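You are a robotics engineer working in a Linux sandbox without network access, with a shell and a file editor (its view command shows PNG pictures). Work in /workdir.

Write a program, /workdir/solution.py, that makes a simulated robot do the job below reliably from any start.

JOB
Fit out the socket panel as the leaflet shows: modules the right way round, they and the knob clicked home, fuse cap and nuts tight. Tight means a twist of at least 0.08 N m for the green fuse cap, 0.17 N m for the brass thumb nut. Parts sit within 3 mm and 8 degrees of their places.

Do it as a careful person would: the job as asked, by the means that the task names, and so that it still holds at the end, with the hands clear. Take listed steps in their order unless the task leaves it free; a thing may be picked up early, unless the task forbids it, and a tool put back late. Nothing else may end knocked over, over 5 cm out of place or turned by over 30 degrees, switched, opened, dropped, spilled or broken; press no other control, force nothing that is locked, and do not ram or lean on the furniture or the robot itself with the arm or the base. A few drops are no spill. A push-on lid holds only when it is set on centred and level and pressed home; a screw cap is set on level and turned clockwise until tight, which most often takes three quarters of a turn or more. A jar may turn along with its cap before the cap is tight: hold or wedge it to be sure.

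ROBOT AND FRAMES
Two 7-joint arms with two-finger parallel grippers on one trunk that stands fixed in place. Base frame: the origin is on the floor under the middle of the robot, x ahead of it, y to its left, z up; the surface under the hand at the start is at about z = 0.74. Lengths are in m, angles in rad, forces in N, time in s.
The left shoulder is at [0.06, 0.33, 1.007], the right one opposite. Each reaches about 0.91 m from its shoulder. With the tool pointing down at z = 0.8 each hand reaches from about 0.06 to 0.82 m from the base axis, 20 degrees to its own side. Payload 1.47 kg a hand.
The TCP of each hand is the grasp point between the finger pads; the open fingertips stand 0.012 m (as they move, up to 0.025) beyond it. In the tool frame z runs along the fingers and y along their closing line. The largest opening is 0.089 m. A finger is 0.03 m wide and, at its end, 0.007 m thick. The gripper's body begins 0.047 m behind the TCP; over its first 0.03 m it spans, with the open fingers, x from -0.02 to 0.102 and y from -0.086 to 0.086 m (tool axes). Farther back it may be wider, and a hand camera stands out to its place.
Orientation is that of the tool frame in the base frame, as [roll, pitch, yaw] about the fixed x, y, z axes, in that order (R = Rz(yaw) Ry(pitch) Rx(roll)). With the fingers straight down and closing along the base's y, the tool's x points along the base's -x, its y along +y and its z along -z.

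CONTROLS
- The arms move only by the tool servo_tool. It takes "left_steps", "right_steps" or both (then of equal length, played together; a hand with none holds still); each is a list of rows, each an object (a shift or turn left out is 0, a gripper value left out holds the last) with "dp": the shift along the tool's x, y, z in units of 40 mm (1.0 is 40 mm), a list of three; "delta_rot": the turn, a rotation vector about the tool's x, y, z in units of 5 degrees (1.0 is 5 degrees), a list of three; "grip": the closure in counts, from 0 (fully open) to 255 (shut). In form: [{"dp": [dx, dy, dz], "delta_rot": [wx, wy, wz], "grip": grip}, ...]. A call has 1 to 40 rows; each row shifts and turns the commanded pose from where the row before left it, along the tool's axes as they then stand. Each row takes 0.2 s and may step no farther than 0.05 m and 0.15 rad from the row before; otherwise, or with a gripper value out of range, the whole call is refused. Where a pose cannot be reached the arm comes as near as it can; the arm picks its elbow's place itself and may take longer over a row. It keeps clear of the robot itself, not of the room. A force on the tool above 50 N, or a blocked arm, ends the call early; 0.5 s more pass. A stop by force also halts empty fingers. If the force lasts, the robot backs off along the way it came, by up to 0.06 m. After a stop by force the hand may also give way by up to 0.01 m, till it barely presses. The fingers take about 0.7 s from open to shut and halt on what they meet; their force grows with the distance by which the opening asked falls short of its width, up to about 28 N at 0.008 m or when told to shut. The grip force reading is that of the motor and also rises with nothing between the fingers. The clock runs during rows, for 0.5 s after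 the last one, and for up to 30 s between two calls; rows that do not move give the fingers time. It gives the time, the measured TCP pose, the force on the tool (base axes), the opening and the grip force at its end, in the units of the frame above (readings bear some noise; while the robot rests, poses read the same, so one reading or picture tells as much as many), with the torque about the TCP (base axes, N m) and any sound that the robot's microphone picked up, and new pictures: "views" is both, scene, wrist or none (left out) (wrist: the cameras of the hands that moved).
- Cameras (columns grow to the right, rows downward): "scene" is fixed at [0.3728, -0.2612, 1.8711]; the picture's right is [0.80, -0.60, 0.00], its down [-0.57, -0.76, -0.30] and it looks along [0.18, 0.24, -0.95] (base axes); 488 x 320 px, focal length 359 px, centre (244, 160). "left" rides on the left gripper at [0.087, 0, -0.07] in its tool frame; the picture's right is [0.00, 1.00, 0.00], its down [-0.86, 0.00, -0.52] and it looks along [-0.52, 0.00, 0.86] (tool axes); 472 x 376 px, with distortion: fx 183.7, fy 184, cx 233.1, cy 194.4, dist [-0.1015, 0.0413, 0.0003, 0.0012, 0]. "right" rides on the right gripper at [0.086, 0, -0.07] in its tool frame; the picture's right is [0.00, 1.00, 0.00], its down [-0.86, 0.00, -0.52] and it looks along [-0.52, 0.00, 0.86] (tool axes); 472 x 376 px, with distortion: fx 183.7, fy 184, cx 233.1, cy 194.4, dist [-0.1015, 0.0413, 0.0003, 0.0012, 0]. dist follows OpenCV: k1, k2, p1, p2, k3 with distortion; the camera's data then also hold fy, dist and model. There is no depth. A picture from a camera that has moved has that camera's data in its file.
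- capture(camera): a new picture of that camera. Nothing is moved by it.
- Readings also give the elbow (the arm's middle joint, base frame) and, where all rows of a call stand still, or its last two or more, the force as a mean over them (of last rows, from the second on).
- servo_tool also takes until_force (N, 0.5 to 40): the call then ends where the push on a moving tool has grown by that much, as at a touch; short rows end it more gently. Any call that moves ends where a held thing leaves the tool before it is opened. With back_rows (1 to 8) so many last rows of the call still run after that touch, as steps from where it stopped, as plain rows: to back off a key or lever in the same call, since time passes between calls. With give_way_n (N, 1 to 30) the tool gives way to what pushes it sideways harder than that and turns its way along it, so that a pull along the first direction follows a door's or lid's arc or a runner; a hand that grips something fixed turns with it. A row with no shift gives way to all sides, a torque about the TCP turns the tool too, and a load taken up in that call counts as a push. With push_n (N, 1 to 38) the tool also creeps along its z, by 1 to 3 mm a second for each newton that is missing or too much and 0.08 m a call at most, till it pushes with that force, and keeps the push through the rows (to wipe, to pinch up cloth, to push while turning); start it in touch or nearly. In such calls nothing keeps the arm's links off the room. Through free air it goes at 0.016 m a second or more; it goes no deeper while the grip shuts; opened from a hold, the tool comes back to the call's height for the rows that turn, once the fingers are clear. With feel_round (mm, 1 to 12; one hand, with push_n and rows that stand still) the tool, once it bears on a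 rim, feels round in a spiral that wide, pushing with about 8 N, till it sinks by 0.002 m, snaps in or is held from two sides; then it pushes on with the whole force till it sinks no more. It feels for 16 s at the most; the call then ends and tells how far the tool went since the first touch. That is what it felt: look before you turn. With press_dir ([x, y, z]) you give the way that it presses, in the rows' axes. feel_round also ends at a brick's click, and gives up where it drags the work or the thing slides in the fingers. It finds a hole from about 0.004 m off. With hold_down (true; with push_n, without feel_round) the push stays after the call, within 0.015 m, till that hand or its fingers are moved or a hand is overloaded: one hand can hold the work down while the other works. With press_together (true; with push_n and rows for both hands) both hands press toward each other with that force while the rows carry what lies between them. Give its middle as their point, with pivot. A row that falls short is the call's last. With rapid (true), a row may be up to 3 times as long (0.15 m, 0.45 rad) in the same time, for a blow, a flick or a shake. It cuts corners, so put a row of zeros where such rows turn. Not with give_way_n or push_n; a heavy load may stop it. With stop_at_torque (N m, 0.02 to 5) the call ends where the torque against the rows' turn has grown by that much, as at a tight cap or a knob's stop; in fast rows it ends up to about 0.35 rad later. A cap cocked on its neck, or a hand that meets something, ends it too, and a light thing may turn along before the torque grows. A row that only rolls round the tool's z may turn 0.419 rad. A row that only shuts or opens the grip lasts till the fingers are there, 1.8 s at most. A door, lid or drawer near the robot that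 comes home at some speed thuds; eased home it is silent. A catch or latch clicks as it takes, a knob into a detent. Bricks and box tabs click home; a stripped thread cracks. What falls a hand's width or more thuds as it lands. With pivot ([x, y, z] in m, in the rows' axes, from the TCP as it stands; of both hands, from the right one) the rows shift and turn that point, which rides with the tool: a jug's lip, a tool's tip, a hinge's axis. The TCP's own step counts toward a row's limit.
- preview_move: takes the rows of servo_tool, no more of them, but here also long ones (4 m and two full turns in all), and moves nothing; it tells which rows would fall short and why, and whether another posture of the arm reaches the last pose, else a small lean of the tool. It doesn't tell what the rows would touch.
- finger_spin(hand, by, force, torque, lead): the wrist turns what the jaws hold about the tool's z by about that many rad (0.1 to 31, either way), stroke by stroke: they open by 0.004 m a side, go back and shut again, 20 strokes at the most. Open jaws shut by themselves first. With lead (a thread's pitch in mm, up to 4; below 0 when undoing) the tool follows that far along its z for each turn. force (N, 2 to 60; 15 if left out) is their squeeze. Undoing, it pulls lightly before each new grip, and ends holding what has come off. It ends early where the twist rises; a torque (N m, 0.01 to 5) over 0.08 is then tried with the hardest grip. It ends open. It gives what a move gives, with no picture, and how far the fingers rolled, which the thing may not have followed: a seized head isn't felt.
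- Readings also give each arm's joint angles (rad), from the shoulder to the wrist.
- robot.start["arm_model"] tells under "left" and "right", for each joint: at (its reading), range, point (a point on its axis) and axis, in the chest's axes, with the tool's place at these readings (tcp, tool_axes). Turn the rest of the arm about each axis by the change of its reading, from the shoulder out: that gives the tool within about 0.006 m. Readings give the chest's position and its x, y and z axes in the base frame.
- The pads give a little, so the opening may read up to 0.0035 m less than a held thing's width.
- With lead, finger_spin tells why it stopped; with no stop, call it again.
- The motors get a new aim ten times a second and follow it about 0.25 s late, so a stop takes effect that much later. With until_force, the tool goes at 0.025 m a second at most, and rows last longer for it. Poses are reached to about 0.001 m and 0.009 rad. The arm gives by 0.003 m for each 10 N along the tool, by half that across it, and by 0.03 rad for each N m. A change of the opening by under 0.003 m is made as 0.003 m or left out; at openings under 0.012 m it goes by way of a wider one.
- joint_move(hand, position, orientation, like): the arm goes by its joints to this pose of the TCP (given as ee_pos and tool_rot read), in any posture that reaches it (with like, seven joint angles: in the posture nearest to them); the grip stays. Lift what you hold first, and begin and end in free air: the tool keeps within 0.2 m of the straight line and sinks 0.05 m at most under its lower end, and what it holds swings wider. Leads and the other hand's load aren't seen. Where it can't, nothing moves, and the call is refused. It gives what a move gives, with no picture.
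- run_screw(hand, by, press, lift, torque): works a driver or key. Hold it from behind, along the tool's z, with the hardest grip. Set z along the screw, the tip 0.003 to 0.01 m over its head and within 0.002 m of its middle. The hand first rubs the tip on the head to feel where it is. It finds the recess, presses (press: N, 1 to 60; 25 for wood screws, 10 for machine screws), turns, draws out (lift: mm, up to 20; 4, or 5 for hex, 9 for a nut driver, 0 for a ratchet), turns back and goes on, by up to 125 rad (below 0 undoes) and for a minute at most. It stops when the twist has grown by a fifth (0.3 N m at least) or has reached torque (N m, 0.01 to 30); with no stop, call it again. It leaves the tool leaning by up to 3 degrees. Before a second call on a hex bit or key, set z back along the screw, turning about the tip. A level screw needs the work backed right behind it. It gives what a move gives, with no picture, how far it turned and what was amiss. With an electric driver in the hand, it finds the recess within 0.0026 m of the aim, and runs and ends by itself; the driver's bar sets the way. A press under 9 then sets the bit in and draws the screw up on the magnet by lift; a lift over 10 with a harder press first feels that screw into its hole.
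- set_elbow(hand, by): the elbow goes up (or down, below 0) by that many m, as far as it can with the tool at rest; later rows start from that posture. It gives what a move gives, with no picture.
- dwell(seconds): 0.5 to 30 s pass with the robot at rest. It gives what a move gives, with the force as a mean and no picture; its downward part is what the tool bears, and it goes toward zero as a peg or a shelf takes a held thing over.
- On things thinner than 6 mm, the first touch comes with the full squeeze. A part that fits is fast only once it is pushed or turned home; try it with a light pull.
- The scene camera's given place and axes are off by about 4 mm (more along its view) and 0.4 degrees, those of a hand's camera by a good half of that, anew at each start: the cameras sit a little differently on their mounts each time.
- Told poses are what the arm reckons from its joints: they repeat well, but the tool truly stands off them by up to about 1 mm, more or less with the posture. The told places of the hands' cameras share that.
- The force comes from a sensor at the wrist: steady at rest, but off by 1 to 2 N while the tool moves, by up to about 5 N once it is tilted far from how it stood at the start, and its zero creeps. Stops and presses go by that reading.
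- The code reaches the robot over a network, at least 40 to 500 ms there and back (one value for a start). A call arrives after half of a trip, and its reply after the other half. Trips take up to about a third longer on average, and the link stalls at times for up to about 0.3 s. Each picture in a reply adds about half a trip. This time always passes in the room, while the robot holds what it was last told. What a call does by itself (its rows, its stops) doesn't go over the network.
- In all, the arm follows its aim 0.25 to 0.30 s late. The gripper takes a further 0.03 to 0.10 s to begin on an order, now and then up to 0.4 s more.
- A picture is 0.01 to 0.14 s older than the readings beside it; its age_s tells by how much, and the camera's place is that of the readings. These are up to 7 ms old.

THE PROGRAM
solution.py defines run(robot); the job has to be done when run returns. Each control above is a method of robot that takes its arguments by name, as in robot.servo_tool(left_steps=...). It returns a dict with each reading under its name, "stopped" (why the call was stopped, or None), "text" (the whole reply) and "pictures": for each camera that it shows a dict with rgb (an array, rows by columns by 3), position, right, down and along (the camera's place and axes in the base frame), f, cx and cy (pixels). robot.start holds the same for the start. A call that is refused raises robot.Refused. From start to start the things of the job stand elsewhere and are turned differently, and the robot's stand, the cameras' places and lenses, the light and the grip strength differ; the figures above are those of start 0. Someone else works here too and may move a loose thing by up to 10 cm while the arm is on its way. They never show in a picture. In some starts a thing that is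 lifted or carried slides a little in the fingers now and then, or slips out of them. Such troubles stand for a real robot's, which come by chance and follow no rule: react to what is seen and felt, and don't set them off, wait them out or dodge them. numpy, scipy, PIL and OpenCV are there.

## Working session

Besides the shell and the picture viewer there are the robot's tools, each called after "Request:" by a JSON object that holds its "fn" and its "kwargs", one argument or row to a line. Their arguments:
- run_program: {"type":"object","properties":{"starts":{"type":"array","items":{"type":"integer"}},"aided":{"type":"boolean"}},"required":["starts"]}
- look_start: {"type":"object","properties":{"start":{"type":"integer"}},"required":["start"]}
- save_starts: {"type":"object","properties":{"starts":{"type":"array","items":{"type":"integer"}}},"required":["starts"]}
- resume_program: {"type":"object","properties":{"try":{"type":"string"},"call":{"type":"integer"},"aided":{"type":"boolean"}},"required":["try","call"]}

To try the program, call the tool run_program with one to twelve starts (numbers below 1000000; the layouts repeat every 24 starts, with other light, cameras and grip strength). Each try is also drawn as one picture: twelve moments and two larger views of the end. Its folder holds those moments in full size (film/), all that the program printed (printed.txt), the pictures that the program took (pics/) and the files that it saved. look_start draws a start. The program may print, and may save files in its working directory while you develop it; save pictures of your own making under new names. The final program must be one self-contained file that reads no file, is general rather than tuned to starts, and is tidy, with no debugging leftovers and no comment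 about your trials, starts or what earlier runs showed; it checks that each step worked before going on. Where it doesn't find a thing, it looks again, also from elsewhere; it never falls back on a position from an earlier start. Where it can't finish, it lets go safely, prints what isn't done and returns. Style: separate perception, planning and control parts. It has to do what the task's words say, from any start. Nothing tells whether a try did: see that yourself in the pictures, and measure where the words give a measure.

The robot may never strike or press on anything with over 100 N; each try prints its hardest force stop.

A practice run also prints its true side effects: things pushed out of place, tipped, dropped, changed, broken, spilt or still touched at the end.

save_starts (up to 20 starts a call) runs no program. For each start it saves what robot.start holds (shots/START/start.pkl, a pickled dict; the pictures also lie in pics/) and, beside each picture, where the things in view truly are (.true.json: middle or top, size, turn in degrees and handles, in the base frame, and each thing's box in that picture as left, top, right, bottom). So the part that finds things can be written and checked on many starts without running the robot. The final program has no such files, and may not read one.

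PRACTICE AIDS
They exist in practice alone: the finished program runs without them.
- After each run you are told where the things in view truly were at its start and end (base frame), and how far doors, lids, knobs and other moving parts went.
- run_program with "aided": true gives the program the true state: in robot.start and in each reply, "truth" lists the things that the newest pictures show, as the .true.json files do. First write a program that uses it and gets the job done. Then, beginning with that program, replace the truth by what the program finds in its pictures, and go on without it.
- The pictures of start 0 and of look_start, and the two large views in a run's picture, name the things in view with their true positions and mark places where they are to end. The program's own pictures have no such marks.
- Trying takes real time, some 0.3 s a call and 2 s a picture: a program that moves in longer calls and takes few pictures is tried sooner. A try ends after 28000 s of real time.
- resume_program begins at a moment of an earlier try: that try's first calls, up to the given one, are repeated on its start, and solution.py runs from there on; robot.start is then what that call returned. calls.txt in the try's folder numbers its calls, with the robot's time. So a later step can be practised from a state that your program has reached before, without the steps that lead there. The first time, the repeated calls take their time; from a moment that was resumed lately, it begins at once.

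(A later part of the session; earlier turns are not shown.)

View /workdir/v/a.png

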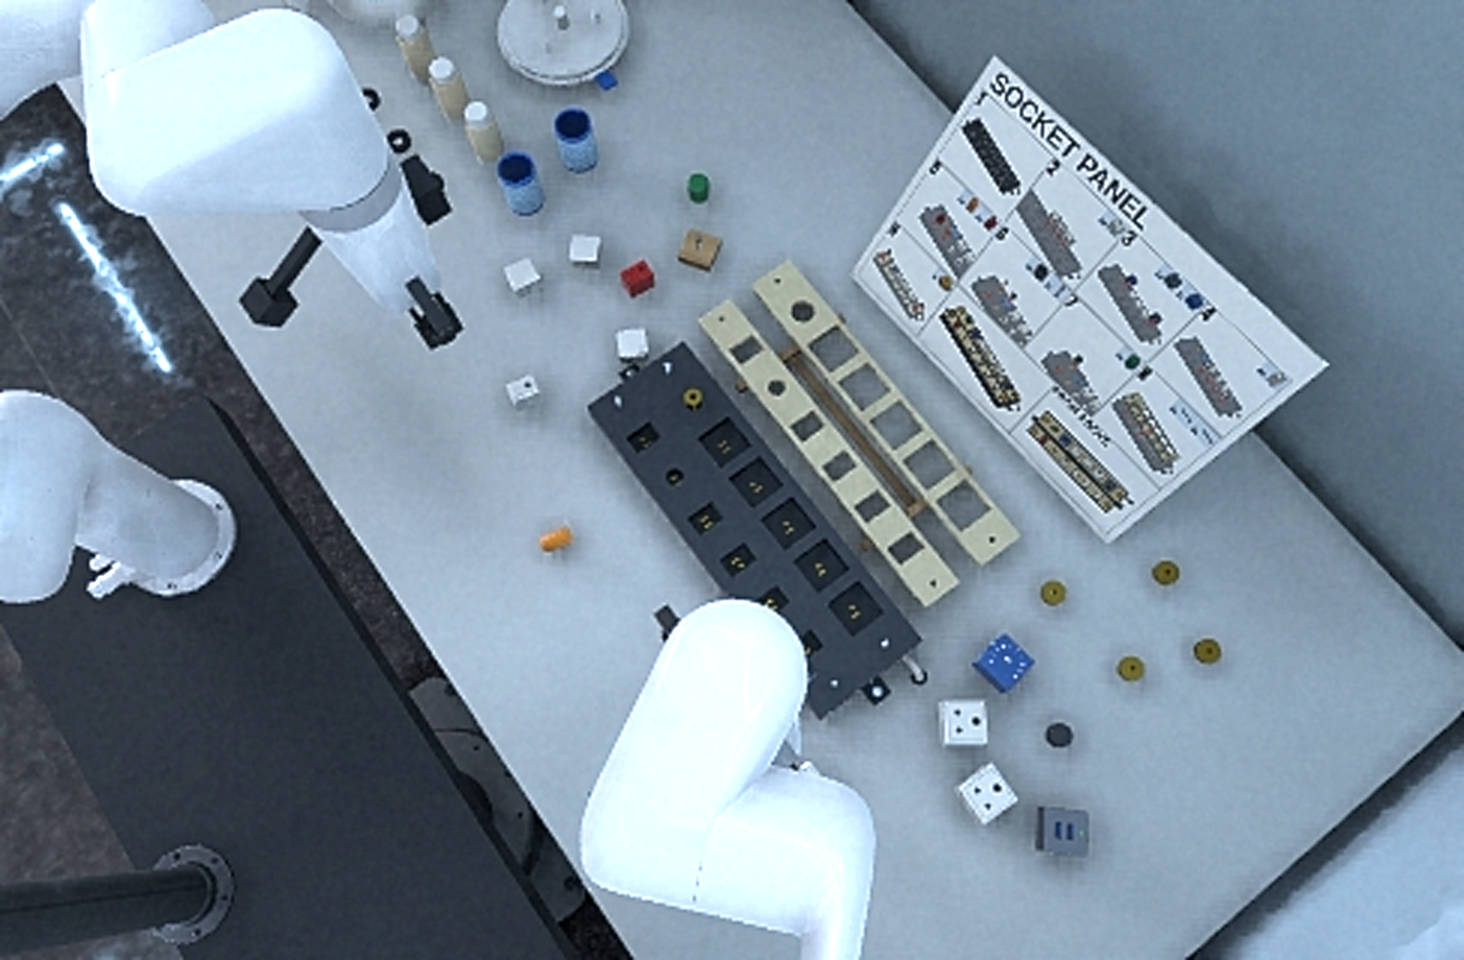

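View /workdir/v/b.png

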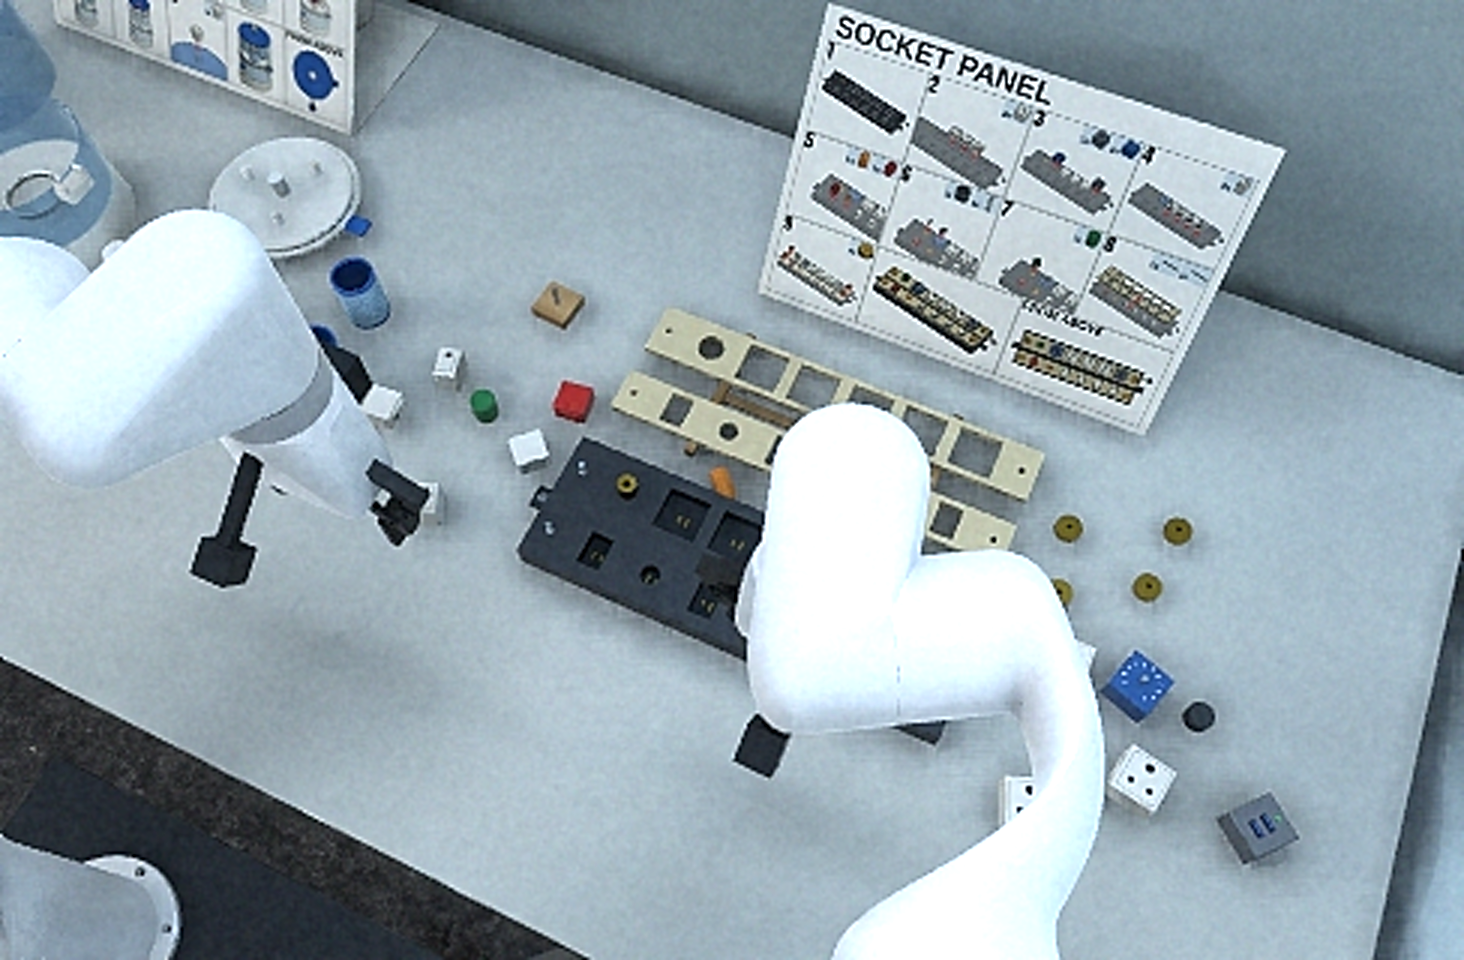

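View /workdir/v/c.png

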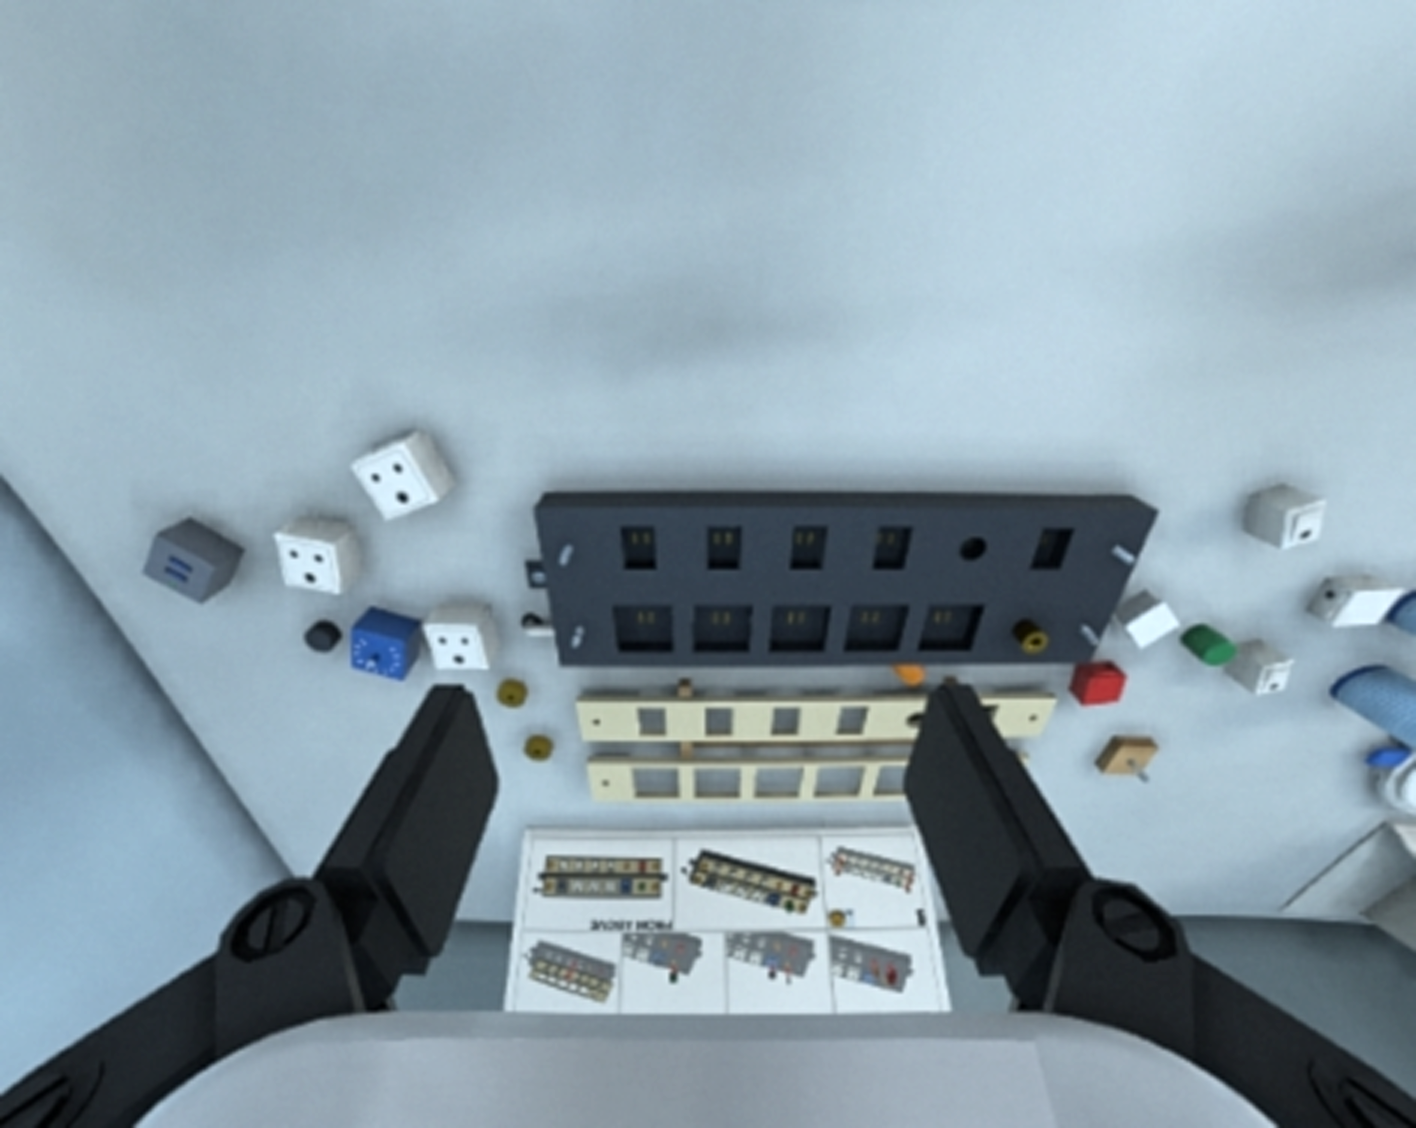

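```bash
cd /workdir; python3 - <<'E'
import cv2,numpy as np
for k in range(3):
    ims=[]
    for i in range(k*9,k*9+9):
        im=cv2.imread(f'shots/{i}/pics/000_scene.png')
        im=cv2.resize(im,(610,400),interpolation=cv2.INTER_CUBIC)
        cv2.putText(im,str(i),(5,25),0,1,(0,255,255),2)
        ims.append(im)
    cv2.imwrite(f'v/m{k}.png',np.vstack([np.hstack(ims[j*3:j*3+3]) for j in range(3)]))
import json
for i in range(28):
    T={}
    print('---',i)
    for c in ['scene']:
        for t in json.load(open(f'shots/{i}/pics/000_{c}.true.json'))['things']:
            print('  ',t['name'],t['centre'],t['yaw'],t['tilt'], end=';')
    print()
E
```

```text
--- 0
   narrow cover plate [0.682, -0.01, 0.756] -90.0 0;   wide cover plate [0.762, -0.01, 0.756] -90.0 0;   white socket module [0.443, -0.286, 0.756] -91.0 0;   white socket module [0.586, -0.395, 0.756] -94.0 0;   white socket module [0.613, -0.328, 0.756] -126.0 0;   grey charger module [0.624, -0.466, 0.756] -134.0 0;   blue timer module [0.685, -0.307, 0.761] -82.0 0;   white switch module [0.454, 0.239, 0.757] -102.0 0;   white switch module [0.532, 0.363, 0.751] 172.0 90;   white switch module [0.584, 0.215, 0.751] 62.0 89;   white switch module [0.61, 0.349, 0.751] 48.0 90;   red switch module [0.637, 0.28, 0.757] -94.0 0;   amber pilot light [0.388, 0.081, 0.749] 170.0 90;   black timer knob [0.685, -0.397, 0.748] 81.0 0;   green fuse cap [0.765, 0.337, 0.754] 122.0 0;   brass thumb nut [0.779, -0.283, 0.746] 20.0 0;
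--- 1
   white cartridge fuse [0.767, 0.285, 0.76] 85.0 0;   narrow cover plate [0.7, -0.03, 0.756] -90.0 0;   wide cover plate [0.78, -0.03, 0.756] -90.0 0;   white socket module [0.48, -0.328, 0.756] -71.0 0;   white socket module [0.54, -0.409, 0.756] -101.0 0;   white socket module [0.613, -0.317, 0.756] -90.0 0;   grey charger module [0.544, -0.511, 0.756] -131.0 0;   blue timer module [0.621, -0.383, 0.761] -109.0 0;   white switch module [0.509, 0.284, 0.757] -66.0 0;   white switch module [0.584, 0.382, 0.751] -106.0 90;   white switch module [0.602, 0.227, 0.751] 45.0 90;   white switch module [0.648, 0.343, 0.757] -74.0 0;   red switch module [0.668, 0.213, 0.751] -172.0 90;   amber pilot light [0.649, 0.037, 0.749] -135.0 90;   black timer knob [0.621, -0.443, 0.748] 95.0 0;   green fuse cap [0.626, 0.291, 0.754] -22.0 0;
--- 2
   white cartridge fuse [0.715, 0.233, 0.76] 111.0 0;   narrow cover plate [0.7, -0.08, 0.756] -90.0 0;   wide cover plate [0.78, -0.08, 0.756] -90.0 0;   white socket module [0.412, -0.363, 0.756] -85.0 0;   white socket module [0.511, -0.346, 0.756] -93.0 0;   white socket module [0.602, -0.387, 0.756] -57.0 0;   grey charger module [0.604, -0.492, 0.756] 145.0 0;   blue timer module [0.671, -0.395, 0.761] -95.0 0;   white switch module [0.466, 0.2, 0.757] -127.0 0;   white switch module [0.48, 0.306, 0.751] 81.0 90;   white switch module [0.537, 0.192, 0.751] 48.0 90;   white switch module [0.683, 0.297, 0.751] 69.0 90;   red switch module [0.642, 0.195, 0.751] 48.0 90;   amber pilot light [0.42, 0.302, 0.749] -114.0 90;   black timer knob [0.725, -0.496, 0.748] -1.0 0;   green fuse cap [0.86, 0.179, 0.754] -61.0 0;
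--- 3
   white cartridge fuse [0.777, 0.364, 0.76] 76.0 0;   narrow cover plate [0.695, 0.105, 0.756] -88.0 0;   wide cover plate [0.775, 0.108, 0.756] -88.0 0;   white socket module [0.507, -0.143, 0.756] -55.0 0;   white socket module [0.454, -0.247, 0.756] -128.0 0;   white socket module [0.599, -0.161, 0.756] 80.0 0;   grey charger module [0.622, -0.245, 0.756] 148.0 0;   blue timer module [0.69, -0.151, 0.761] -53.0 0;   white switch module [0.456, 0.296, 0.757] -61.0 0;   white switch module [0.474, 0.391, 0.757] -57.0 0;   white switch module [0.577, 0.405, 0.757] -92.0 0;   white switch module [0.521, 0.463, 0.757] -78.0 0;   red switch module [0.643, 0.38, 0.757] -98.0 0;   amber pilot light [0.516, 0.344, 0.749] -20.0 90;   black timer knob [0.672, -0.356, 0.748] -67.0 0;   green fuse cap [0.771, 0.465, 0.754] -35.0 0;
--- 4
   narrow cover plate [0.684, -0.076, 0.756] -89.0 0;   wide cover plate [0.764, -0.075, 0.756] -89.0 0;   white socket module [0.521, -0.377, 0.756] -112.0 0;   white socket module [0.434, -0.34, 0.756] -4.0 0;   white socket module [0.588, -0.384, 0.756] -90.0 0;   grey charger module [0.568, -0.537, 0.756] -9.0 0;   blue timer module [0.67, -0.389, 0.761] -89.0 0;   white switch module [0.401, 0.067, 0.757] -113.0 0;   white switch module [0.428, 0.125, 0.757] -55.0 0;   white switch module [0.499, 0.224, 0.751] -134.0 90;   white switch module [0.518, 0.284, 0.757] -91.0 0;   red switch module [0.643, 0.182, 0.751] -29.0 90;   amber pilot light [0.782, 0.2, 0.749] -2.0 90;   black timer knob [0.66, -0.48, 0.748] -65.0 0;   green fuse cap [0.765, 0.272, 0.754] -169.0 0;   brass thumb nut [0.78, -0.335, 0.746] 33.0 0;
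--- 5
   narrow cover plate [0.707, 0.022, 0.756] -87.0 0;   wide cover plate [0.787, 0.026, 0.756] -87.0 0;   white socket module [0.549, -0.291, 0.756] -103.0 0;   white socket module [0.437, -0.413, 0.756] -31.0 0;   white socket module [0.621, -0.252, 0.756] -180.0 0;   grey charger module [0.694, -0.441, 0.756] 176.0 0;   blue timer module [0.688, -0.239, 0.761] -147.0 0;   white switch module [0.425, 0.228, 0.757] -88.0 0;   white switch module [0.518, 0.4, 0.751] -109.0 90;   white switch module [0.575, 0.298, 0.757] -65.0 0;   white switch module [0.491, 0.284, 0.751] -102.0 90;   red switch module [0.696, 0.323, 0.757] -110.0 0;   amber pilot light [0.878, 0.324, 0.749] -122.0 90;   black timer knob [0.559, -0.376, 0.748] 83.0 0;   green fuse cap [0.918, 0.372, 0.754] 175.0 0;   brass thumb nut [0.675, -0.299, 0.746] 83.0 0;
--- 6
   white cartridge fuse [0.793, 0.298, 0.76] 80.0 0;   narrow cover plate [0.707, 0.024, 0.756] -95.0 0;   wide cover plate [0.787, 0.017, 0.756] -95.0 0;   white socket module [0.509, -0.241, 0.756] -102.0 0;   white socket module [0.397, -0.272, 0.756] -92.0 0;   white socket module [0.581, -0.298, 0.756] -114.0 0;   grey charger module [0.59, -0.406, 0.756] 95.0 0;   blue timer module [0.669, -0.226, 0.761] -76.0 0;   white switch module [0.406, 0.242, 0.757] -68.0 0;   white switch module [0.418, 0.443, 0.751] -102.0 90;   white switch module [0.52, 0.323, 0.757] -86.0 0;   white switch module [0.622, 0.389, 0.757] -101.0 0;   red switch module [0.729, 0.298, 0.751] 133.0 90;   amber pilot light [0.466, 0.184, 0.749] -100.0 90;   black timer knob [0.781, -0.34, 0.748] 118.0 0;   green fuse cap [0.72, 0.415, 0.754] 67.0 0;
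--- 7
   white cartridge fuse [0.685, 0.338, 0.76] 119.0 0;   narrow cover plate [0.687, 0.012, 0.756] -88.0 0;   wide cover plate [0.767, 0.015, 0.756] -88.0 0;   white socket module [0.448, -0.202, 0.756] -114.0 0;   white socket module [0.498, -0.376, 0.756] -92.0 0;   white socket module [0.609, -0.268, 0.756] -119.0 0;   grey charger module [0.644, -0.425, 0.756] -51.0 0;   blue timer module [0.692, -0.257, 0.761] -95.0 0;   white switch module [0.48, 0.267, 0.757] -85.0 0;   white switch module [0.428, 0.382, 0.751] -64.0 90;   white switch module [0.541, 0.291, 0.751] 60.0 90;   white switch module [0.536, 0.365, 0.757] -125.0 0;   red switch module [0.711, 0.268, 0.751] -31.0 90;   amber pilot light [0.446, 0.187, 0.749] 150.0 90;   black timer knob [0.759, -0.357, 0.748] 139.0 0;   green fuse cap [0.703, 0.399, 0.754] 104.0 0;
--- 8
   white cartridge fuse [0.771, 0.335, 0.76] 77.0 0;   narrow cover plate [0.693, 0.073, 0.756] -89.0 0;   wide cover plate [0.773, 0.075, 0.756] -89.0 0;   white socket module [0.539, -0.303, 0.756] 104.0 0;   white socket module [0.43, -0.395, 0.756] -49.0 0;   white socket module [0.554, -0.21, 0.756] -104.0 0;   grey charger module [0.624, -0.38, 0.756] 179.0 0;   blue timer module [0.662, -0.246, 0.761] -79.0 0;   white switch module [0.523, 0.374, 0.757] -79.0 0;   white switch module [0.458, 0.455, 0.751] -177.0 90;   white switch module [0.586, 0.323, 0.751] -83.0 90;   white switch module [0.668, 0.458, 0.751] -81.0 90;   red switch module [0.676, 0.357, 0.757] -78.0 0;   amber pilot light [0.579, 0.402, 0.749] -74.0 90;   black timer knob [0.686, -0.319, 0.748] 81.0 0;   green fuse cap [0.789, 0.422, 0.754] -41.0 0;
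--- 9
   white cartridge fuse [0.648, 0.334, 0.76] 94.0 0;   narrow cover plate [0.709, -0.046, 0.756] -89.0 0;   wide cover plate [0.789, -0.044, 0.756] -89.0 0;   white socket module [0.539, -0.33, 0.756] -100.0 0;   white socket module [0.469, -0.368, 0.756] 41.0 0;   white socket module [0.61, -0.315, 0.756] -74.0 0;   grey charger module [0.622, -0.413, 0.756] 36.0 0;   blue timer module [0.679, -0.323, 0.761] -80.0 0;   white switch module [0.434, 0.234, 0.757] -96.0 0;   white switch module [0.472, 0.342, 0.757] -103.0 0;   white switch module [0.612, 0.199, 0.751] 162.0 90;   white switch module [0.483, 0.279, 0.757] -103.0 0;   red switch module [0.573, 0.247, 0.757] -85.0 0;   amber pilot light [0.442, 0.072, 0.749] -37.0 90;   black timer knob [0.781, -0.426, 0.748] -10.0 0;   green fuse cap [0.715, 0.398, 0.754] 44.0 0;
--- 10
   white cartridge fuse [0.679, 0.379, 0.76] 77.0 0;   narrow cover plate [0.714, 0.064, 0.756] -91.0 0;   wide cover plate [0.794, 0.063, 0.756] -91.0 0;   white socket module [0.446, -0.197, 0.756] -122.0 0;   white socket module [0.478, -0.273, 0.756] -116.0 0;   white socket module [0.593, -0.301, 0.756] -108.0 0;   grey charger module [0.524, -0.409, 0.756] 149.0 0;   blue timer module [0.688, -0.294, 0.761] 26.0 0;   white switch module [0.404, 0.209, 0.751] 61.0 90;   white switch module [0.403, 0.357, 0.751] 43.0 90;   white switch module [0.604, 0.281, 0.751] -80.0 90;   white switch module [0.596, 0.395, 0.757] -74.0 0;   red switch module [0.681, 0.3, 0.757] -94.0 0;   amber pilot light [0.442, 0.277, 0.749] 174.0 90;   black timer knob [0.688, -0.446, 0.748] 155.0 0;   green fuse cap [0.868, 0.304, 0.754] -161.0 0;
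--- 11
   narrow cover plate [0.7, 0.02, 0.756] -90.0 0;   wide cover plate [0.78, 0.02, 0.756] -90.0 0;   white socket module [0.461, -0.267, 0.756] -107.0 0;   white socket module [0.426, -0.341, 0.756] -132.0 0;   white socket module [0.574, -0.268, 0.756] -40.0 0;   grey charger module [0.631, -0.36, 0.756] -103.0 0;   blue timer module [0.675, -0.27, 0.761] -87.0 0;   white switch module [0.433, 0.241, 0.757] -55.0 0;   white switch module [0.38, 0.359, 0.757] -94.0 0;   white switch module [0.544, 0.27, 0.751] -173.0 90;   white switch module [0.592, 0.379, 0.751] 174.0 90;   red switch module [0.673, 0.275, 0.751] -107.0 90;   amber pilot light [0.39, 0.04, 0.749] 143.0 90;   black timer knob [0.761, -0.352, 0.748] 5.0 0;   green fuse cap [0.726, 0.452, 0.754] 178.0 0;   brass thumb nut [0.685, -0.216, 0.746] -176.0 0;
--- 12
   narrow cover plate [0.704, 0.044, 0.756] -87.0 0;   wide cover plate [0.784, 0.048, 0.756] -87.0 0;   white socket module [0.448, -0.198, 0.756] -94.0 0;   white socket module [0.491, -0.339, 0.756] -81.0 0;   white socket module [0.581, -0.278, 0.756] -86.0 0;   grey charger module [0.618, -0.357, 0.756] -114.0 0;   blue timer module [0.69, -0.291, 0.761] -68.0 0;   white switch module [0.577, 0.29, 0.757] -88.0 0;   white switch module [0.481, 0.353, 0.757] -73.0 0;   white switch module [0.634, 0.251, 0.751] -92.0 90;   white switch module [0.6, 0.348, 0.757] -111.0 0;   red switch module [0.656, 0.349, 0.757] -104.0 0;   amber pilot light [0.563, 0.423, 0.749] -100.0 90;   black timer knob [0.717, -0.369, 0.748] 1.0 0;   green fuse cap [0.811, 0.293, 0.754] 0.0 0;   brass thumb nut [0.788, -0.202, 0.746] -180.0 0;
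--- 13
   narrow cover plate [0.7, 0.02, 0.756] -90.0 0;   wide cover plate [0.78, 0.02, 0.756] -90.0 0;   white socket module [0.452, -0.213, 0.756] -75.0 0;   white socket module [0.507, -0.325, 0.756] -119.0 0;   white socket module [0.574, -0.276, 0.756] -88.0 0;   grey charger module [0.706, -0.468, 0.756] 88.0 0;   blue timer module [0.674, -0.26, 0.761] -46.0 0;   white switch module [0.446, 0.246, 0.757] -55.0 0;   white switch module [0.529, 0.409, 0.751] 114.0 90;   white switch module [0.506, 0.311, 0.757] -92.0 0;   white switch module [0.455, 0.296, 0.757] -86.0 0;   red switch module [0.677, 0.286, 0.751] -141.0 90;   amber pilot light [0.553, 0.355, 0.749] -161.0 90;   black timer knob [0.652, -0.338, 0.748] 115.0 0;   green fuse cap [0.658, 0.367, 0.754] 116.0 0;   brass thumb nut [0.845, -0.175, 0.746] 21.0 0;
--- 14
   narrow cover plate [0.701, 0.026, 0.756] -91.0 0;   wide cover plate [0.781, 0.025, 0.756] -91.0 0;   white socket module [0.435, -0.157, 0.756] -84.0 0;   white socket module [0.491, -0.258, 0.756] -66.0 0;   white socket module [0.582, -0.272, 0.756] -85.0 0;   grey charger module [0.609, -0.344, 0.756] -87.0 0;   blue timer module [0.672, -0.265, 0.761] -103.0 0;   white switch module [0.417, 0.278, 0.757] -98.0 0;   white switch module [0.499, 0.392, 0.751] -61.0 90;   white switch module [0.483, 0.269, 0.757] -78.0 0;   white switch module [0.576, 0.312, 0.751] -103.0 90;   red switch module [0.642, 0.303, 0.751] -160.0 90;   amber pilot light [0.421, 0.088, 0.749] 90.0 90;   black timer knob [0.734, -0.383, 0.748] 69.0 0;   green fuse cap [0.768, 0.431, 0.754] -106.0 0;   brass thumb nut [0.767, -0.229, 0.746] -85.0 0;
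--- 15
   narrow cover plate [0.705, 0.019, 0.756] -90.0 0;   wide cover plate [0.785, 0.02, 0.756] -90.0 0;   white socket module [0.446, -0.174, 0.756] -101.0 0;   white socket module [0.387, -0.33, 0.756] -129.0 0;   white socket module [0.473, -0.244, 0.756] -96.0 0;   grey charger module [0.636, -0.419, 0.756] -158.0 0;   blue timer module [0.689, -0.24, 0.761] -86.0 0;   white switch module [0.504, 0.281, 0.757] -123.0 0;   white switch module [0.401, 0.354, 0.751] -96.0 90;   white switch module [0.667, 0.331, 0.757] -98.0 0;   white switch module [0.507, 0.369, 0.757] -60.0 0;   red switch module [0.667, 0.275, 0.751] -143.0 90;   amber pilot light [0.359, 0.039, 0.749] 176.0 90;   black timer knob [0.74, -0.36, 0.748] 161.0 0;   green fuse cap [0.618, 0.402, 0.754] 20.0 0;   brass thumb nut [0.769, -0.214, 0.746] 94.0 0;
--- 16
   white cartridge fuse [0.738, 0.206, 0.76] 80.0 0;   narrow cover plate [0.695, -0.043, 0.756] -92.0 0;   wide cover plate [0.775, -0.045, 0.756] -92.0 0;   white socket module [0.465, -0.406, 0.756] -88.0 0;   white socket module [0.42, -0.336, 0.756] -89.0 0;   white socket module [0.537, -0.377, 0.756] -80.0 0;   grey charger module [0.612, -0.45, 0.756] 108.0 0;   blue timer module [0.677, -0.289, 0.761] -99.0 0;   white switch module [0.397, 0.169, 0.757] -113.0 0;   white switch module [0.521, 0.337, 0.751] -71.0 90;   white switch module [0.487, 0.184, 0.751] 24.0 90;   white switch module [0.525, 0.248, 0.757] -89.0 0;   red switch module [0.673, 0.21, 0.757] -72.0 0;   amber pilot light [0.874, 0.296, 0.749] -54.0 90;   black timer knob [0.593, -0.537, 0.748] -110.0 0;   green fuse cap [0.736, 0.301, 0.754] 72.0 0;
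--- 17
   white cartridge fuse [0.782, 0.291, 0.76] 60.0 0;   narrow cover plate [0.7, 0.02, 0.756] -90.0 0;   wide cover plate [0.78, 0.02, 0.756] -90.0 0;   white socket module [0.499, -0.269, 0.756] -75.0 0;   white socket module [0.441, -0.334, 0.756] -86.0 0;   white socket module [0.606, -0.31, 0.756] -86.0 0;   grey charger module [0.556, -0.412, 0.756] 158.0 0;   blue timer module [0.682, -0.311, 0.761] -69.0 0;   white switch module [0.441, 0.205, 0.757] -121.0 0;   white switch module [0.366, 0.379, 0.751] 60.0 90;   white switch module [0.472, 0.324, 0.757] -107.0 0;   white switch module [0.584, 0.314, 0.757] -67.0 0;   red switch module [0.667, 0.303, 0.751] 66.0 90;   amber pilot light [0.82, 0.403, 0.749] -169.0 90;   black timer knob [0.704, -0.403, 0.748] -8.0 0;   green fuse cap [0.76, 0.408, 0.754] 83.0 0;
--- 18
   white cartridge fuse [0.732, 0.301, 0.76] 85.0 0;   narrow cover plate [0.692, -0.003, 0.756] -89.0 0;   wide cover plate [0.772, -0.001, 0.756] -89.0 0;   white socket module [0.512, -0.262, 0.756] -75.0 0;   white socket module [0.55, -0.332, 0.756] -90.0 0;   white socket module [0.631, -0.276, 0.756] -109.0 0;   grey charger module [0.584, -0.42, 0.756] 6.0 0;   blue timer module [0.701, -0.308, 0.761] -72.0 0;   white switch module [0.524, 0.28, 0.757] -114.0 0;   white switch module [0.45, 0.311, 0.757] -84.0 0;   white switch module [0.586, 0.276, 0.757] -109.0 0;   white switch module [0.574, 0.37, 0.757] -104.0 0;   red switch module [0.646, 0.303, 0.751] -36.0 90;   amber pilot light [0.809, 0.3, 0.749] -80.0 90;   black timer knob [0.728, -0.422, 0.748] -100.0 0;   green fuse cap [0.655, 0.46, 0.754] 7.0 0;
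--- 19
   narrow cover plate [0.721, 0.039, 0.756] -90.0 0;   wide cover plate [0.801, 0.039, 0.756] -90.0 0;   white socket module [0.445, -0.224, 0.756] -97.0 0;   white socket module [0.437, -0.345, 0.756] -113.0 0;   white socket module [0.564, -0.274, 0.756] -56.0 0;   grey charger module [0.52, -0.445, 0.756] 39.0 0;   blue timer module [0.675, -0.227, 0.761] -43.0 0;   white switch module [0.514, 0.322, 0.757] -76.0 0;   white switch module [0.425, 0.317, 0.751] 0.0 90;   white switch module [0.573, 0.306, 0.757] -113.0 0;   white switch module [0.569, 0.402, 0.757] -115.0 0;   red switch module [0.711, 0.291, 0.757] -74.0 0;   amber pilot light [0.641, 0.291, 0.749] -147.0 90;   black timer knob [0.682, -0.302, 0.748] -136.0 0;   green fuse cap [0.713, 0.36, 0.754] 90.0 0;   brass thumb nut [0.782, -0.214, 0.746] 104.0 0;
--- 20
   narrow cover plate [0.7, 0.07, 0.756] -90.0 0;   wide cover plate [0.78, 0.07, 0.756] -90.0 0;   white socket module [0.426, -0.103, 0.756] -90.0 0;   white socket module [0.566, -0.343, 0.756] -111.0 0;   white socket module [0.559, -0.207, 0.756] -65.0 0;   grey charger module [0.46, -0.276, 0.756] -73.0 0;   blue timer module [0.673, -0.271, 0.761] -94.0 0;   white switch module [0.422, 0.275, 0.757] -112.0 0;   white switch module [0.52, 0.359, 0.751] -24.0 90;   white switch module [0.589, 0.343, 0.757] -76.0 0;   white switch module [0.714, 0.332, 0.757] -64.0 0;   red switch module [0.655, 0.316, 0.751] 78.0 90;   amber pilot light [0.649, 0.477, 0.749] 14.0 90;   black timer knob [0.682, -0.393, 0.748] 20.0 0;   green fuse cap [0.826, 0.439, 0.754] -73.0 0;   brass thumb nut [0.781, -0.177, 0.746] -52.0 0;
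--- 21
   white cartridge fuse [0.659, 0.378, 0.76] 113.0 0;   narrow cover plate [0.69, 0.013, 0.756] -88.0 0;   wide cover plate [0.77, 0.016, 0.756] -88.0 0;   white socket module [0.462, -0.259, 0.756] -111.0 0;   white socket module [0.415, -0.405, 0.756] 1.0 0;   white socket module [0.555, -0.27, 0.756] -65.0 0;   grey charger module [0.534, -0.475, 0.756] 86.0 0;   blue timer module [0.673, -0.28, 0.761] 97.0 0;   white switch module [0.431, 0.217, 0.757] -57.0 0;   white switch module [0.522, 0.383, 0.757] -101.0 0;   white switch module [0.494, 0.279, 0.757] -92.0 0;   white switch module [0.553, 0.33, 0.757] -110.0 0;   red switch module [0.656, 0.308, 0.757] -87.0 0;   amber pilot light [0.711, 0.274, 0.749] -62.0 90;   black timer knob [0.539, -0.423, 0.748] 171.0 0;   green fuse cap [0.789, 0.472, 0.754] 157.0 0;
--- 22
   narrow cover plate [0.69, 0.058, 0.756] -86.0 0;   wide cover plate [0.77, 0.064, 0.756] -86.0 0;   white socket module [0.405, -0.166, 0.756] -87.0 0;   white socket module [0.624, -0.294, 0.756] -91.0 0;   white socket module [0.496, -0.246, 0.756] -71.0 0;   grey charger module [0.604, -0.355, 0.756] 10.0 0;   blue timer module [0.674, -0.218, 0.761] -102.0 0;   white switch module [0.457, 0.255, 0.757] -106.0 0;   white switch module [0.392, 0.374, 0.757] -56.0 0;   white switch module [0.508, 0.35, 0.751] -167.0 90;   white switch module [0.502, 0.434, 0.757] -74.0 0;   red switch module [0.659, 0.336, 0.751] 114.0 90;   amber pilot light [0.398, 0.107, 0.749] -75.0 90;   black timer knob [0.582, -0.234, 0.748] 172.0 0;   green fuse cap [0.718, 0.468, 0.754] 88.0 0;   brass thumb nut [0.731, -0.227, 0.746] 64.0 0;
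--- 23
   white cartridge fuse [0.648, 0.285, 0.76] 77.0 0;   narrow cover plate [0.694, -0.071, 0.756] -87.0 0;   wide cover plate [0.774, -0.066, 0.756] -87.0 0;   white socket module [0.423, -0.334, 0.756] -111.0 0;   white socket module [0.453, -0.412, 0.756] 81.0 0;   white socket module [0.532, -0.355, 0.756] -116.0 0;   grey charger module [0.609, -0.455, 0.756] -87.0 0;   blue timer module [0.68, -0.359, 0.761] -16.0 0;   white switch module [0.42, 0.158, 0.757] -115.0 0;   white switch module [0.37, 0.235, 0.751] 36.0 90;   white switch module [0.507, 0.235, 0.757] -69.0 0;   white switch module [0.622, 0.194, 0.757] -80.0 0;   red switch module [0.673, 0.169, 0.757] -77.0 0;   amber pilot light [0.737, 0.224, 0.749] -168.0 90;   black timer knob [0.751, -0.415, 0.748] 78.0 0;   green fuse cap [0.754, 0.29, 0.754] -141.0 0;
--- 24
   white cartridge fuse [0.719, 0.272, 0.76] 122.0 0;   narrow cover plate [0.682, -0.01, 0.756] -90.0 0;   wide cover plate [0.762, -0.01, 0.756] -90.0 0;   white socket module [0.443, -0.286, 0.756] -91.0 0;   white socket module [0.586, -0.395, 0.756] -94.0 0;   white socket module [0.613, -0.328, 0.756] -126.0 0;   grey charger module [0.624, -0.466, 0.756] -134.0 0;   blue timer module [0.685, -0.307, 0.761] -82.0 0;   white switch module [0.454, 0.239, 0.757] -102.0 0;   white switch module [0.532, 0.363, 0.751] 172.0 90;   white switch module [0.584, 0.215, 0.751] 62.0 89;   white switch module [0.61, 0.349, 0.751] 48.0 90;   red switch module [0.637, 0.28, 0.757] -94.0 0;   amber pilot light [0.388, 0.081, 0.749] 170.0 90;   black timer knob [0.685, -0.397, 0.748] 81.0 0;   green fuse cap [0.765, 0.337, 0.754] 122.0 0;
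--- 25
   narrow cover plate [0.7, -0.03, 0.756] -90.0 0;   wide cover plate [0.78, -0.03, 0.756] -90.0 0;   white socket module [0.48, -0.328, 0.756] -71.0 0;   white socket module [0.54, -0.409, 0.756] -101.0 0;   white socket module [0.613, -0.317, 0.756] -90.0 0;   grey charger module [0.544, -0.511, 0.756] -131.0 0;   blue timer module [0.621, -0.383, 0.761] -109.0 0;   white switch module [0.509, 0.284, 0.757] -66.0 0;   white switch module [0.584, 0.383, 0.751] -106.0 90;   white switch module [0.602, 0.227, 0.751] 45.0 90;   white switch module [0.647, 0.343, 0.757] -74.0 0;   red switch module [0.667, 0.213, 0.751] -172.0 90;   amber pilot light [0.649, 0.038, 0.749] -135.0 90;   black timer knob [0.621, -0.443, 0.748] 95.0 0;   green fuse cap [0.626, 0.291, 0.754] -22.0 0;   brass thumb nut [0.747, -0.28, 0.746] 66.0 0;
--- 26
   white cartridge fuse [0.715, 0.233, 0.76] 111.0 0;   narrow cover plate [0.7, -0.08, 0.756] -90.0 0;   wide cover plate [0.78, -0.08, 0.756] -90.0 0;   white socket module [0.412, -0.363, 0.756] -85.0 0;   white socket module [0.511, -0.346, 0.756] -93.0 0;   white socket module [0.602, -0.387, 0.756] -57.0 0;   grey charger module [0.604, -0.492, 0.756] 145.0 0;   blue timer module [0.671, -0.395, 0.761] -95.0 0;   white switch module [0.466, 0.2, 0.757] -127.0 0;   white switch module [0.48, 0.306, 0.751] 81.0 90;   white switch module [0.537, 0.192, 0.751] 48.0 90;   white switch module [0.683, 0.297, 0.751] 69.0 90;   red switch module [0.642, 0.195, 0.751] 48.0 90;   amber pilot light [0.42, 0.302, 0.749] -114.0 90;   black timer knob [0.725, -0.496, 0.748] -1.0 0;   green fuse cap [0.86, 0.179, 0.754] -61.0 0;
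--- 27
   white cartridge fuse [0.778, 0.363, 0.76] 76.0 0;   narrow cover plate [0.695, 0.105, 0.756] -88.0 0;   wide cover plate [0.775, 0.108, 0.756] -88.0 0;   white socket module [0.507, -0.144, 0.756] -55.0 0;   white socket module [0.454, -0.247, 0.756] -128.0 0;   white socket module [0.599, -0.161, 0.756] 80.0 0;   grey charger module [0.622, -0.246, 0.756] 148.0 0;   blue timer module [0.69, -0.151, 0.761] -53.0 0;   white switch module [0.456, 0.296, 0.757] -61.0 0;   white switch module [0.474, 0.391, 0.757] -57.0 0;   white switch module [0.577, 0.404, 0.757] -92.0 0;   white switch module [0.521, 0.463, 0.757] -78.0 0;   red switch module [0.643, 0.379, 0.757] -98.0 0;   amber pilot light [0.516, 0.343, 0.749] -21.0 90;   black timer knob [0.672, -0.357, 0.748] -67.0 0;   green fuse cap [0.771, 0.465, 0.754] -35.0 0;
```

View /workdir/v/m0.png

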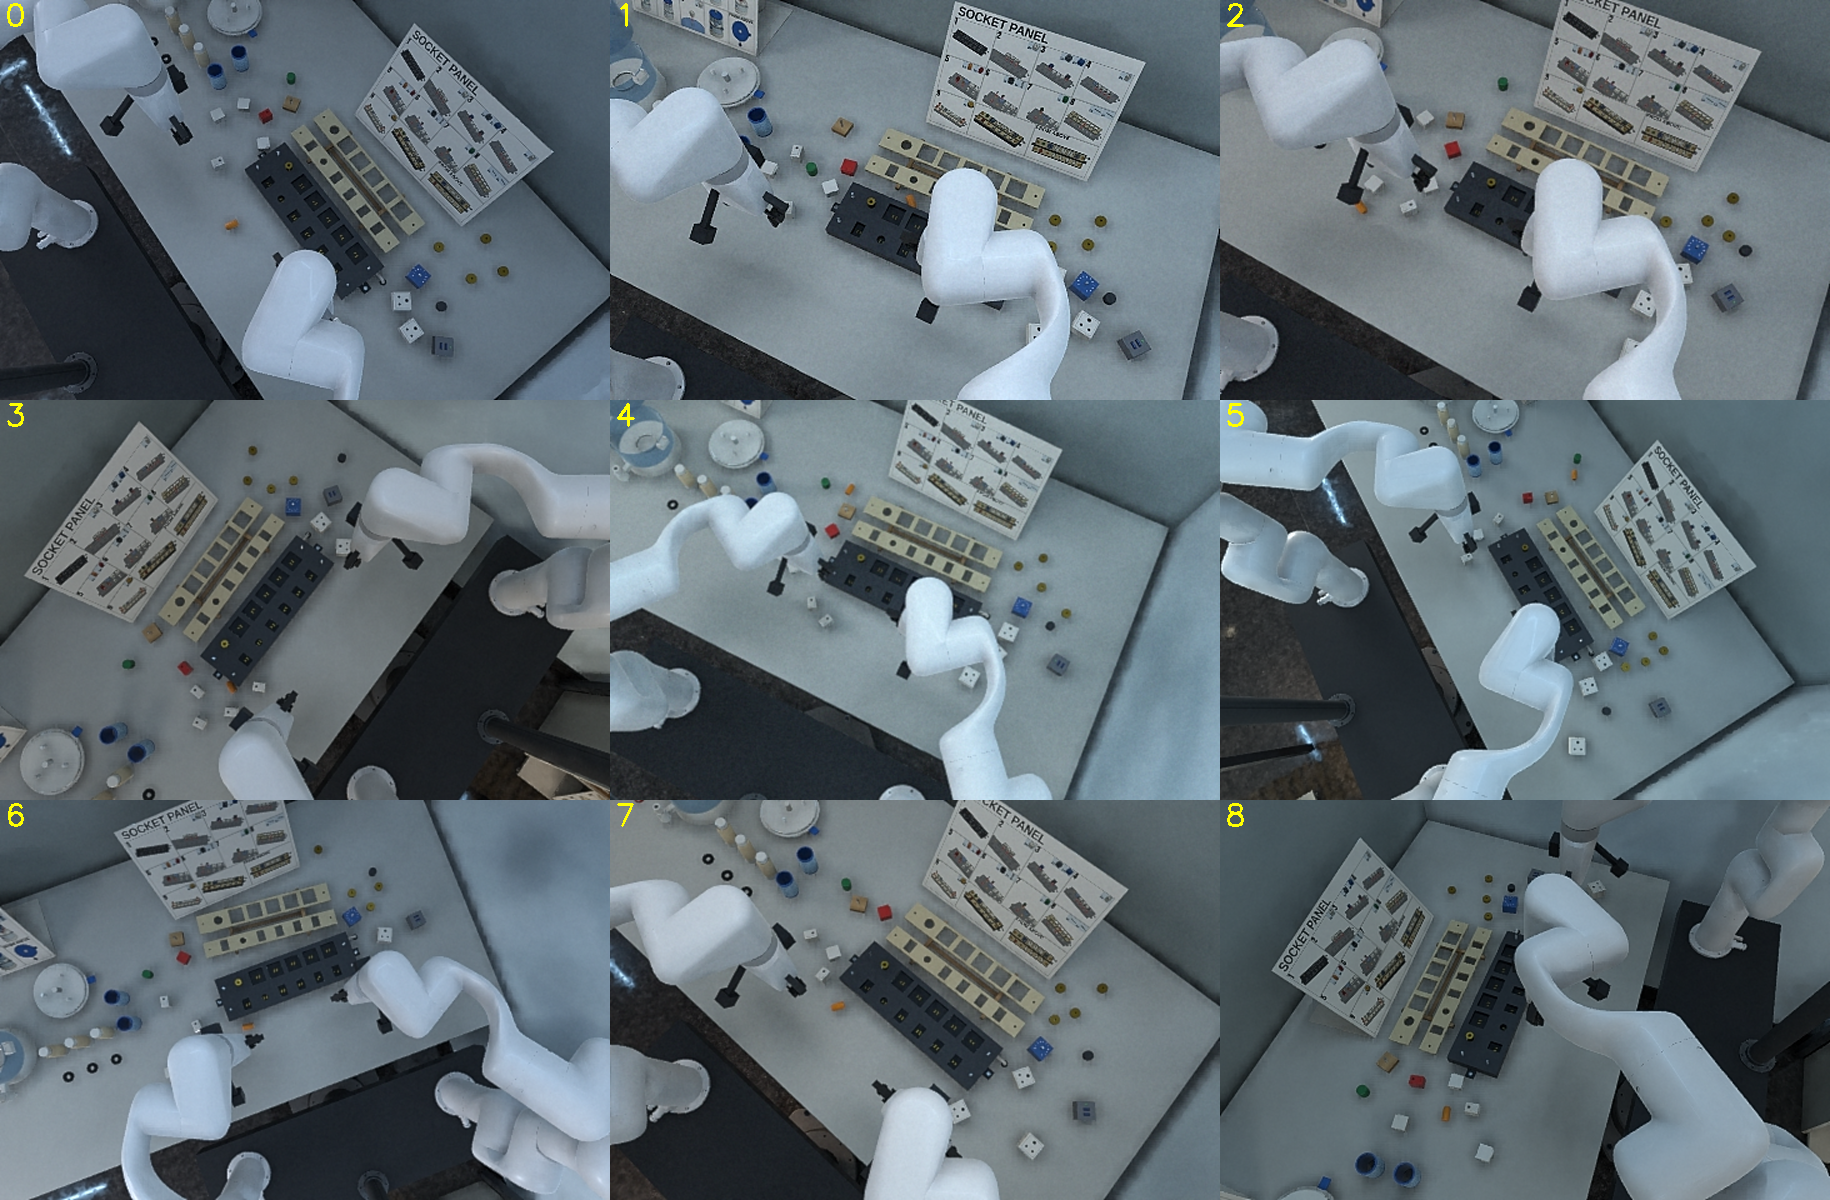

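```bash
cd /workdir; cat > geo.py <<'E'
import numpy as np, pickle, cv2, json
def ray(c,u,v):
    K=np.array([[c['f'],0,c['cx']],[0,c.get('fy',c['f']),c['cy']],[0,0,1]])
    if 'dist' in c:
        x,y=cv2.undistortPointsIter(np.array([[[u,v]]],float),K,np.array(c['dist'],float),None,None,(3,50,1e-9))[0,0]
    else: x,y=(u-c['cx'])/c['f'],(v-c['cy'])/c['f']
    d=x*np.array(c['right'])+y*np.array(c['down'])+np.array(c['along'])
    return d/np.linalg.norm(d)
def onz(c,u,v,z):
    d=ray(c,u,v); p=np.array(c['position']); return p+d*(z-p[2])/d[2]
def tri(obs):
    A=np.zeros((3,3));b=np.zeros(3)
    for c,u,v in obs:
        d=ray(c,u,v);M=np.eye(3)-np.outer(d,d);A+=M;b+=M@np.array(c['position'])
    return np.linalg.solve(A,b)
def start(i): return pickle.load(open(f'shots/{i}/start.pkl','rb'))
E
python3 - <<'E'
from geo import *
s=start(1);c=s['pictures']['scene'];r=s['pictures']['right']
print(onz(c,1145/3,433/3,.74),onz(c,760/3,292/3,.74))
print(tri([(c,1145/3,433/3),(r,528/3,830/3)]),tri([(c,760/3,292/3),(r,918/3,828/3)]))
for z in (.9,.95,1.0): print(onz(c,827/3,3/3,z),onz(c,1285/3,150/3,z))
print(tri([(c,583/3,438/3),(r,1115/3,664/3)]),tri([(c,627/3,484/3),(r,1033/3,640/3)]),tri([(c,518/3,550/3),(r,1158/3,512/3)]))
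E
```

```text
[ 0.87951091 -0.32343939  0.74      ] [0.87114124 0.09327177 0.74      ]
[ 0.87875049 -0.31897897  0.74470669] [0.85628683 0.09002692 0.76139002]
[1.12162113 0.1352121  0.9       ] [ 1.12893121 -0.33630066  0.9       ]
[1.07016591 0.11723371 0.95      ] [ 1.07706875 -0.32801093  0.95      ]
[1.0187107  0.09925532 1.        ] [ 1.02520628 -0.3197212   1.        ]
[0.60268206 0.15789363 0.81340032] [0.58698201 0.1016426  0.80005181] [0.49240608 0.16343378 0.78818586]
```

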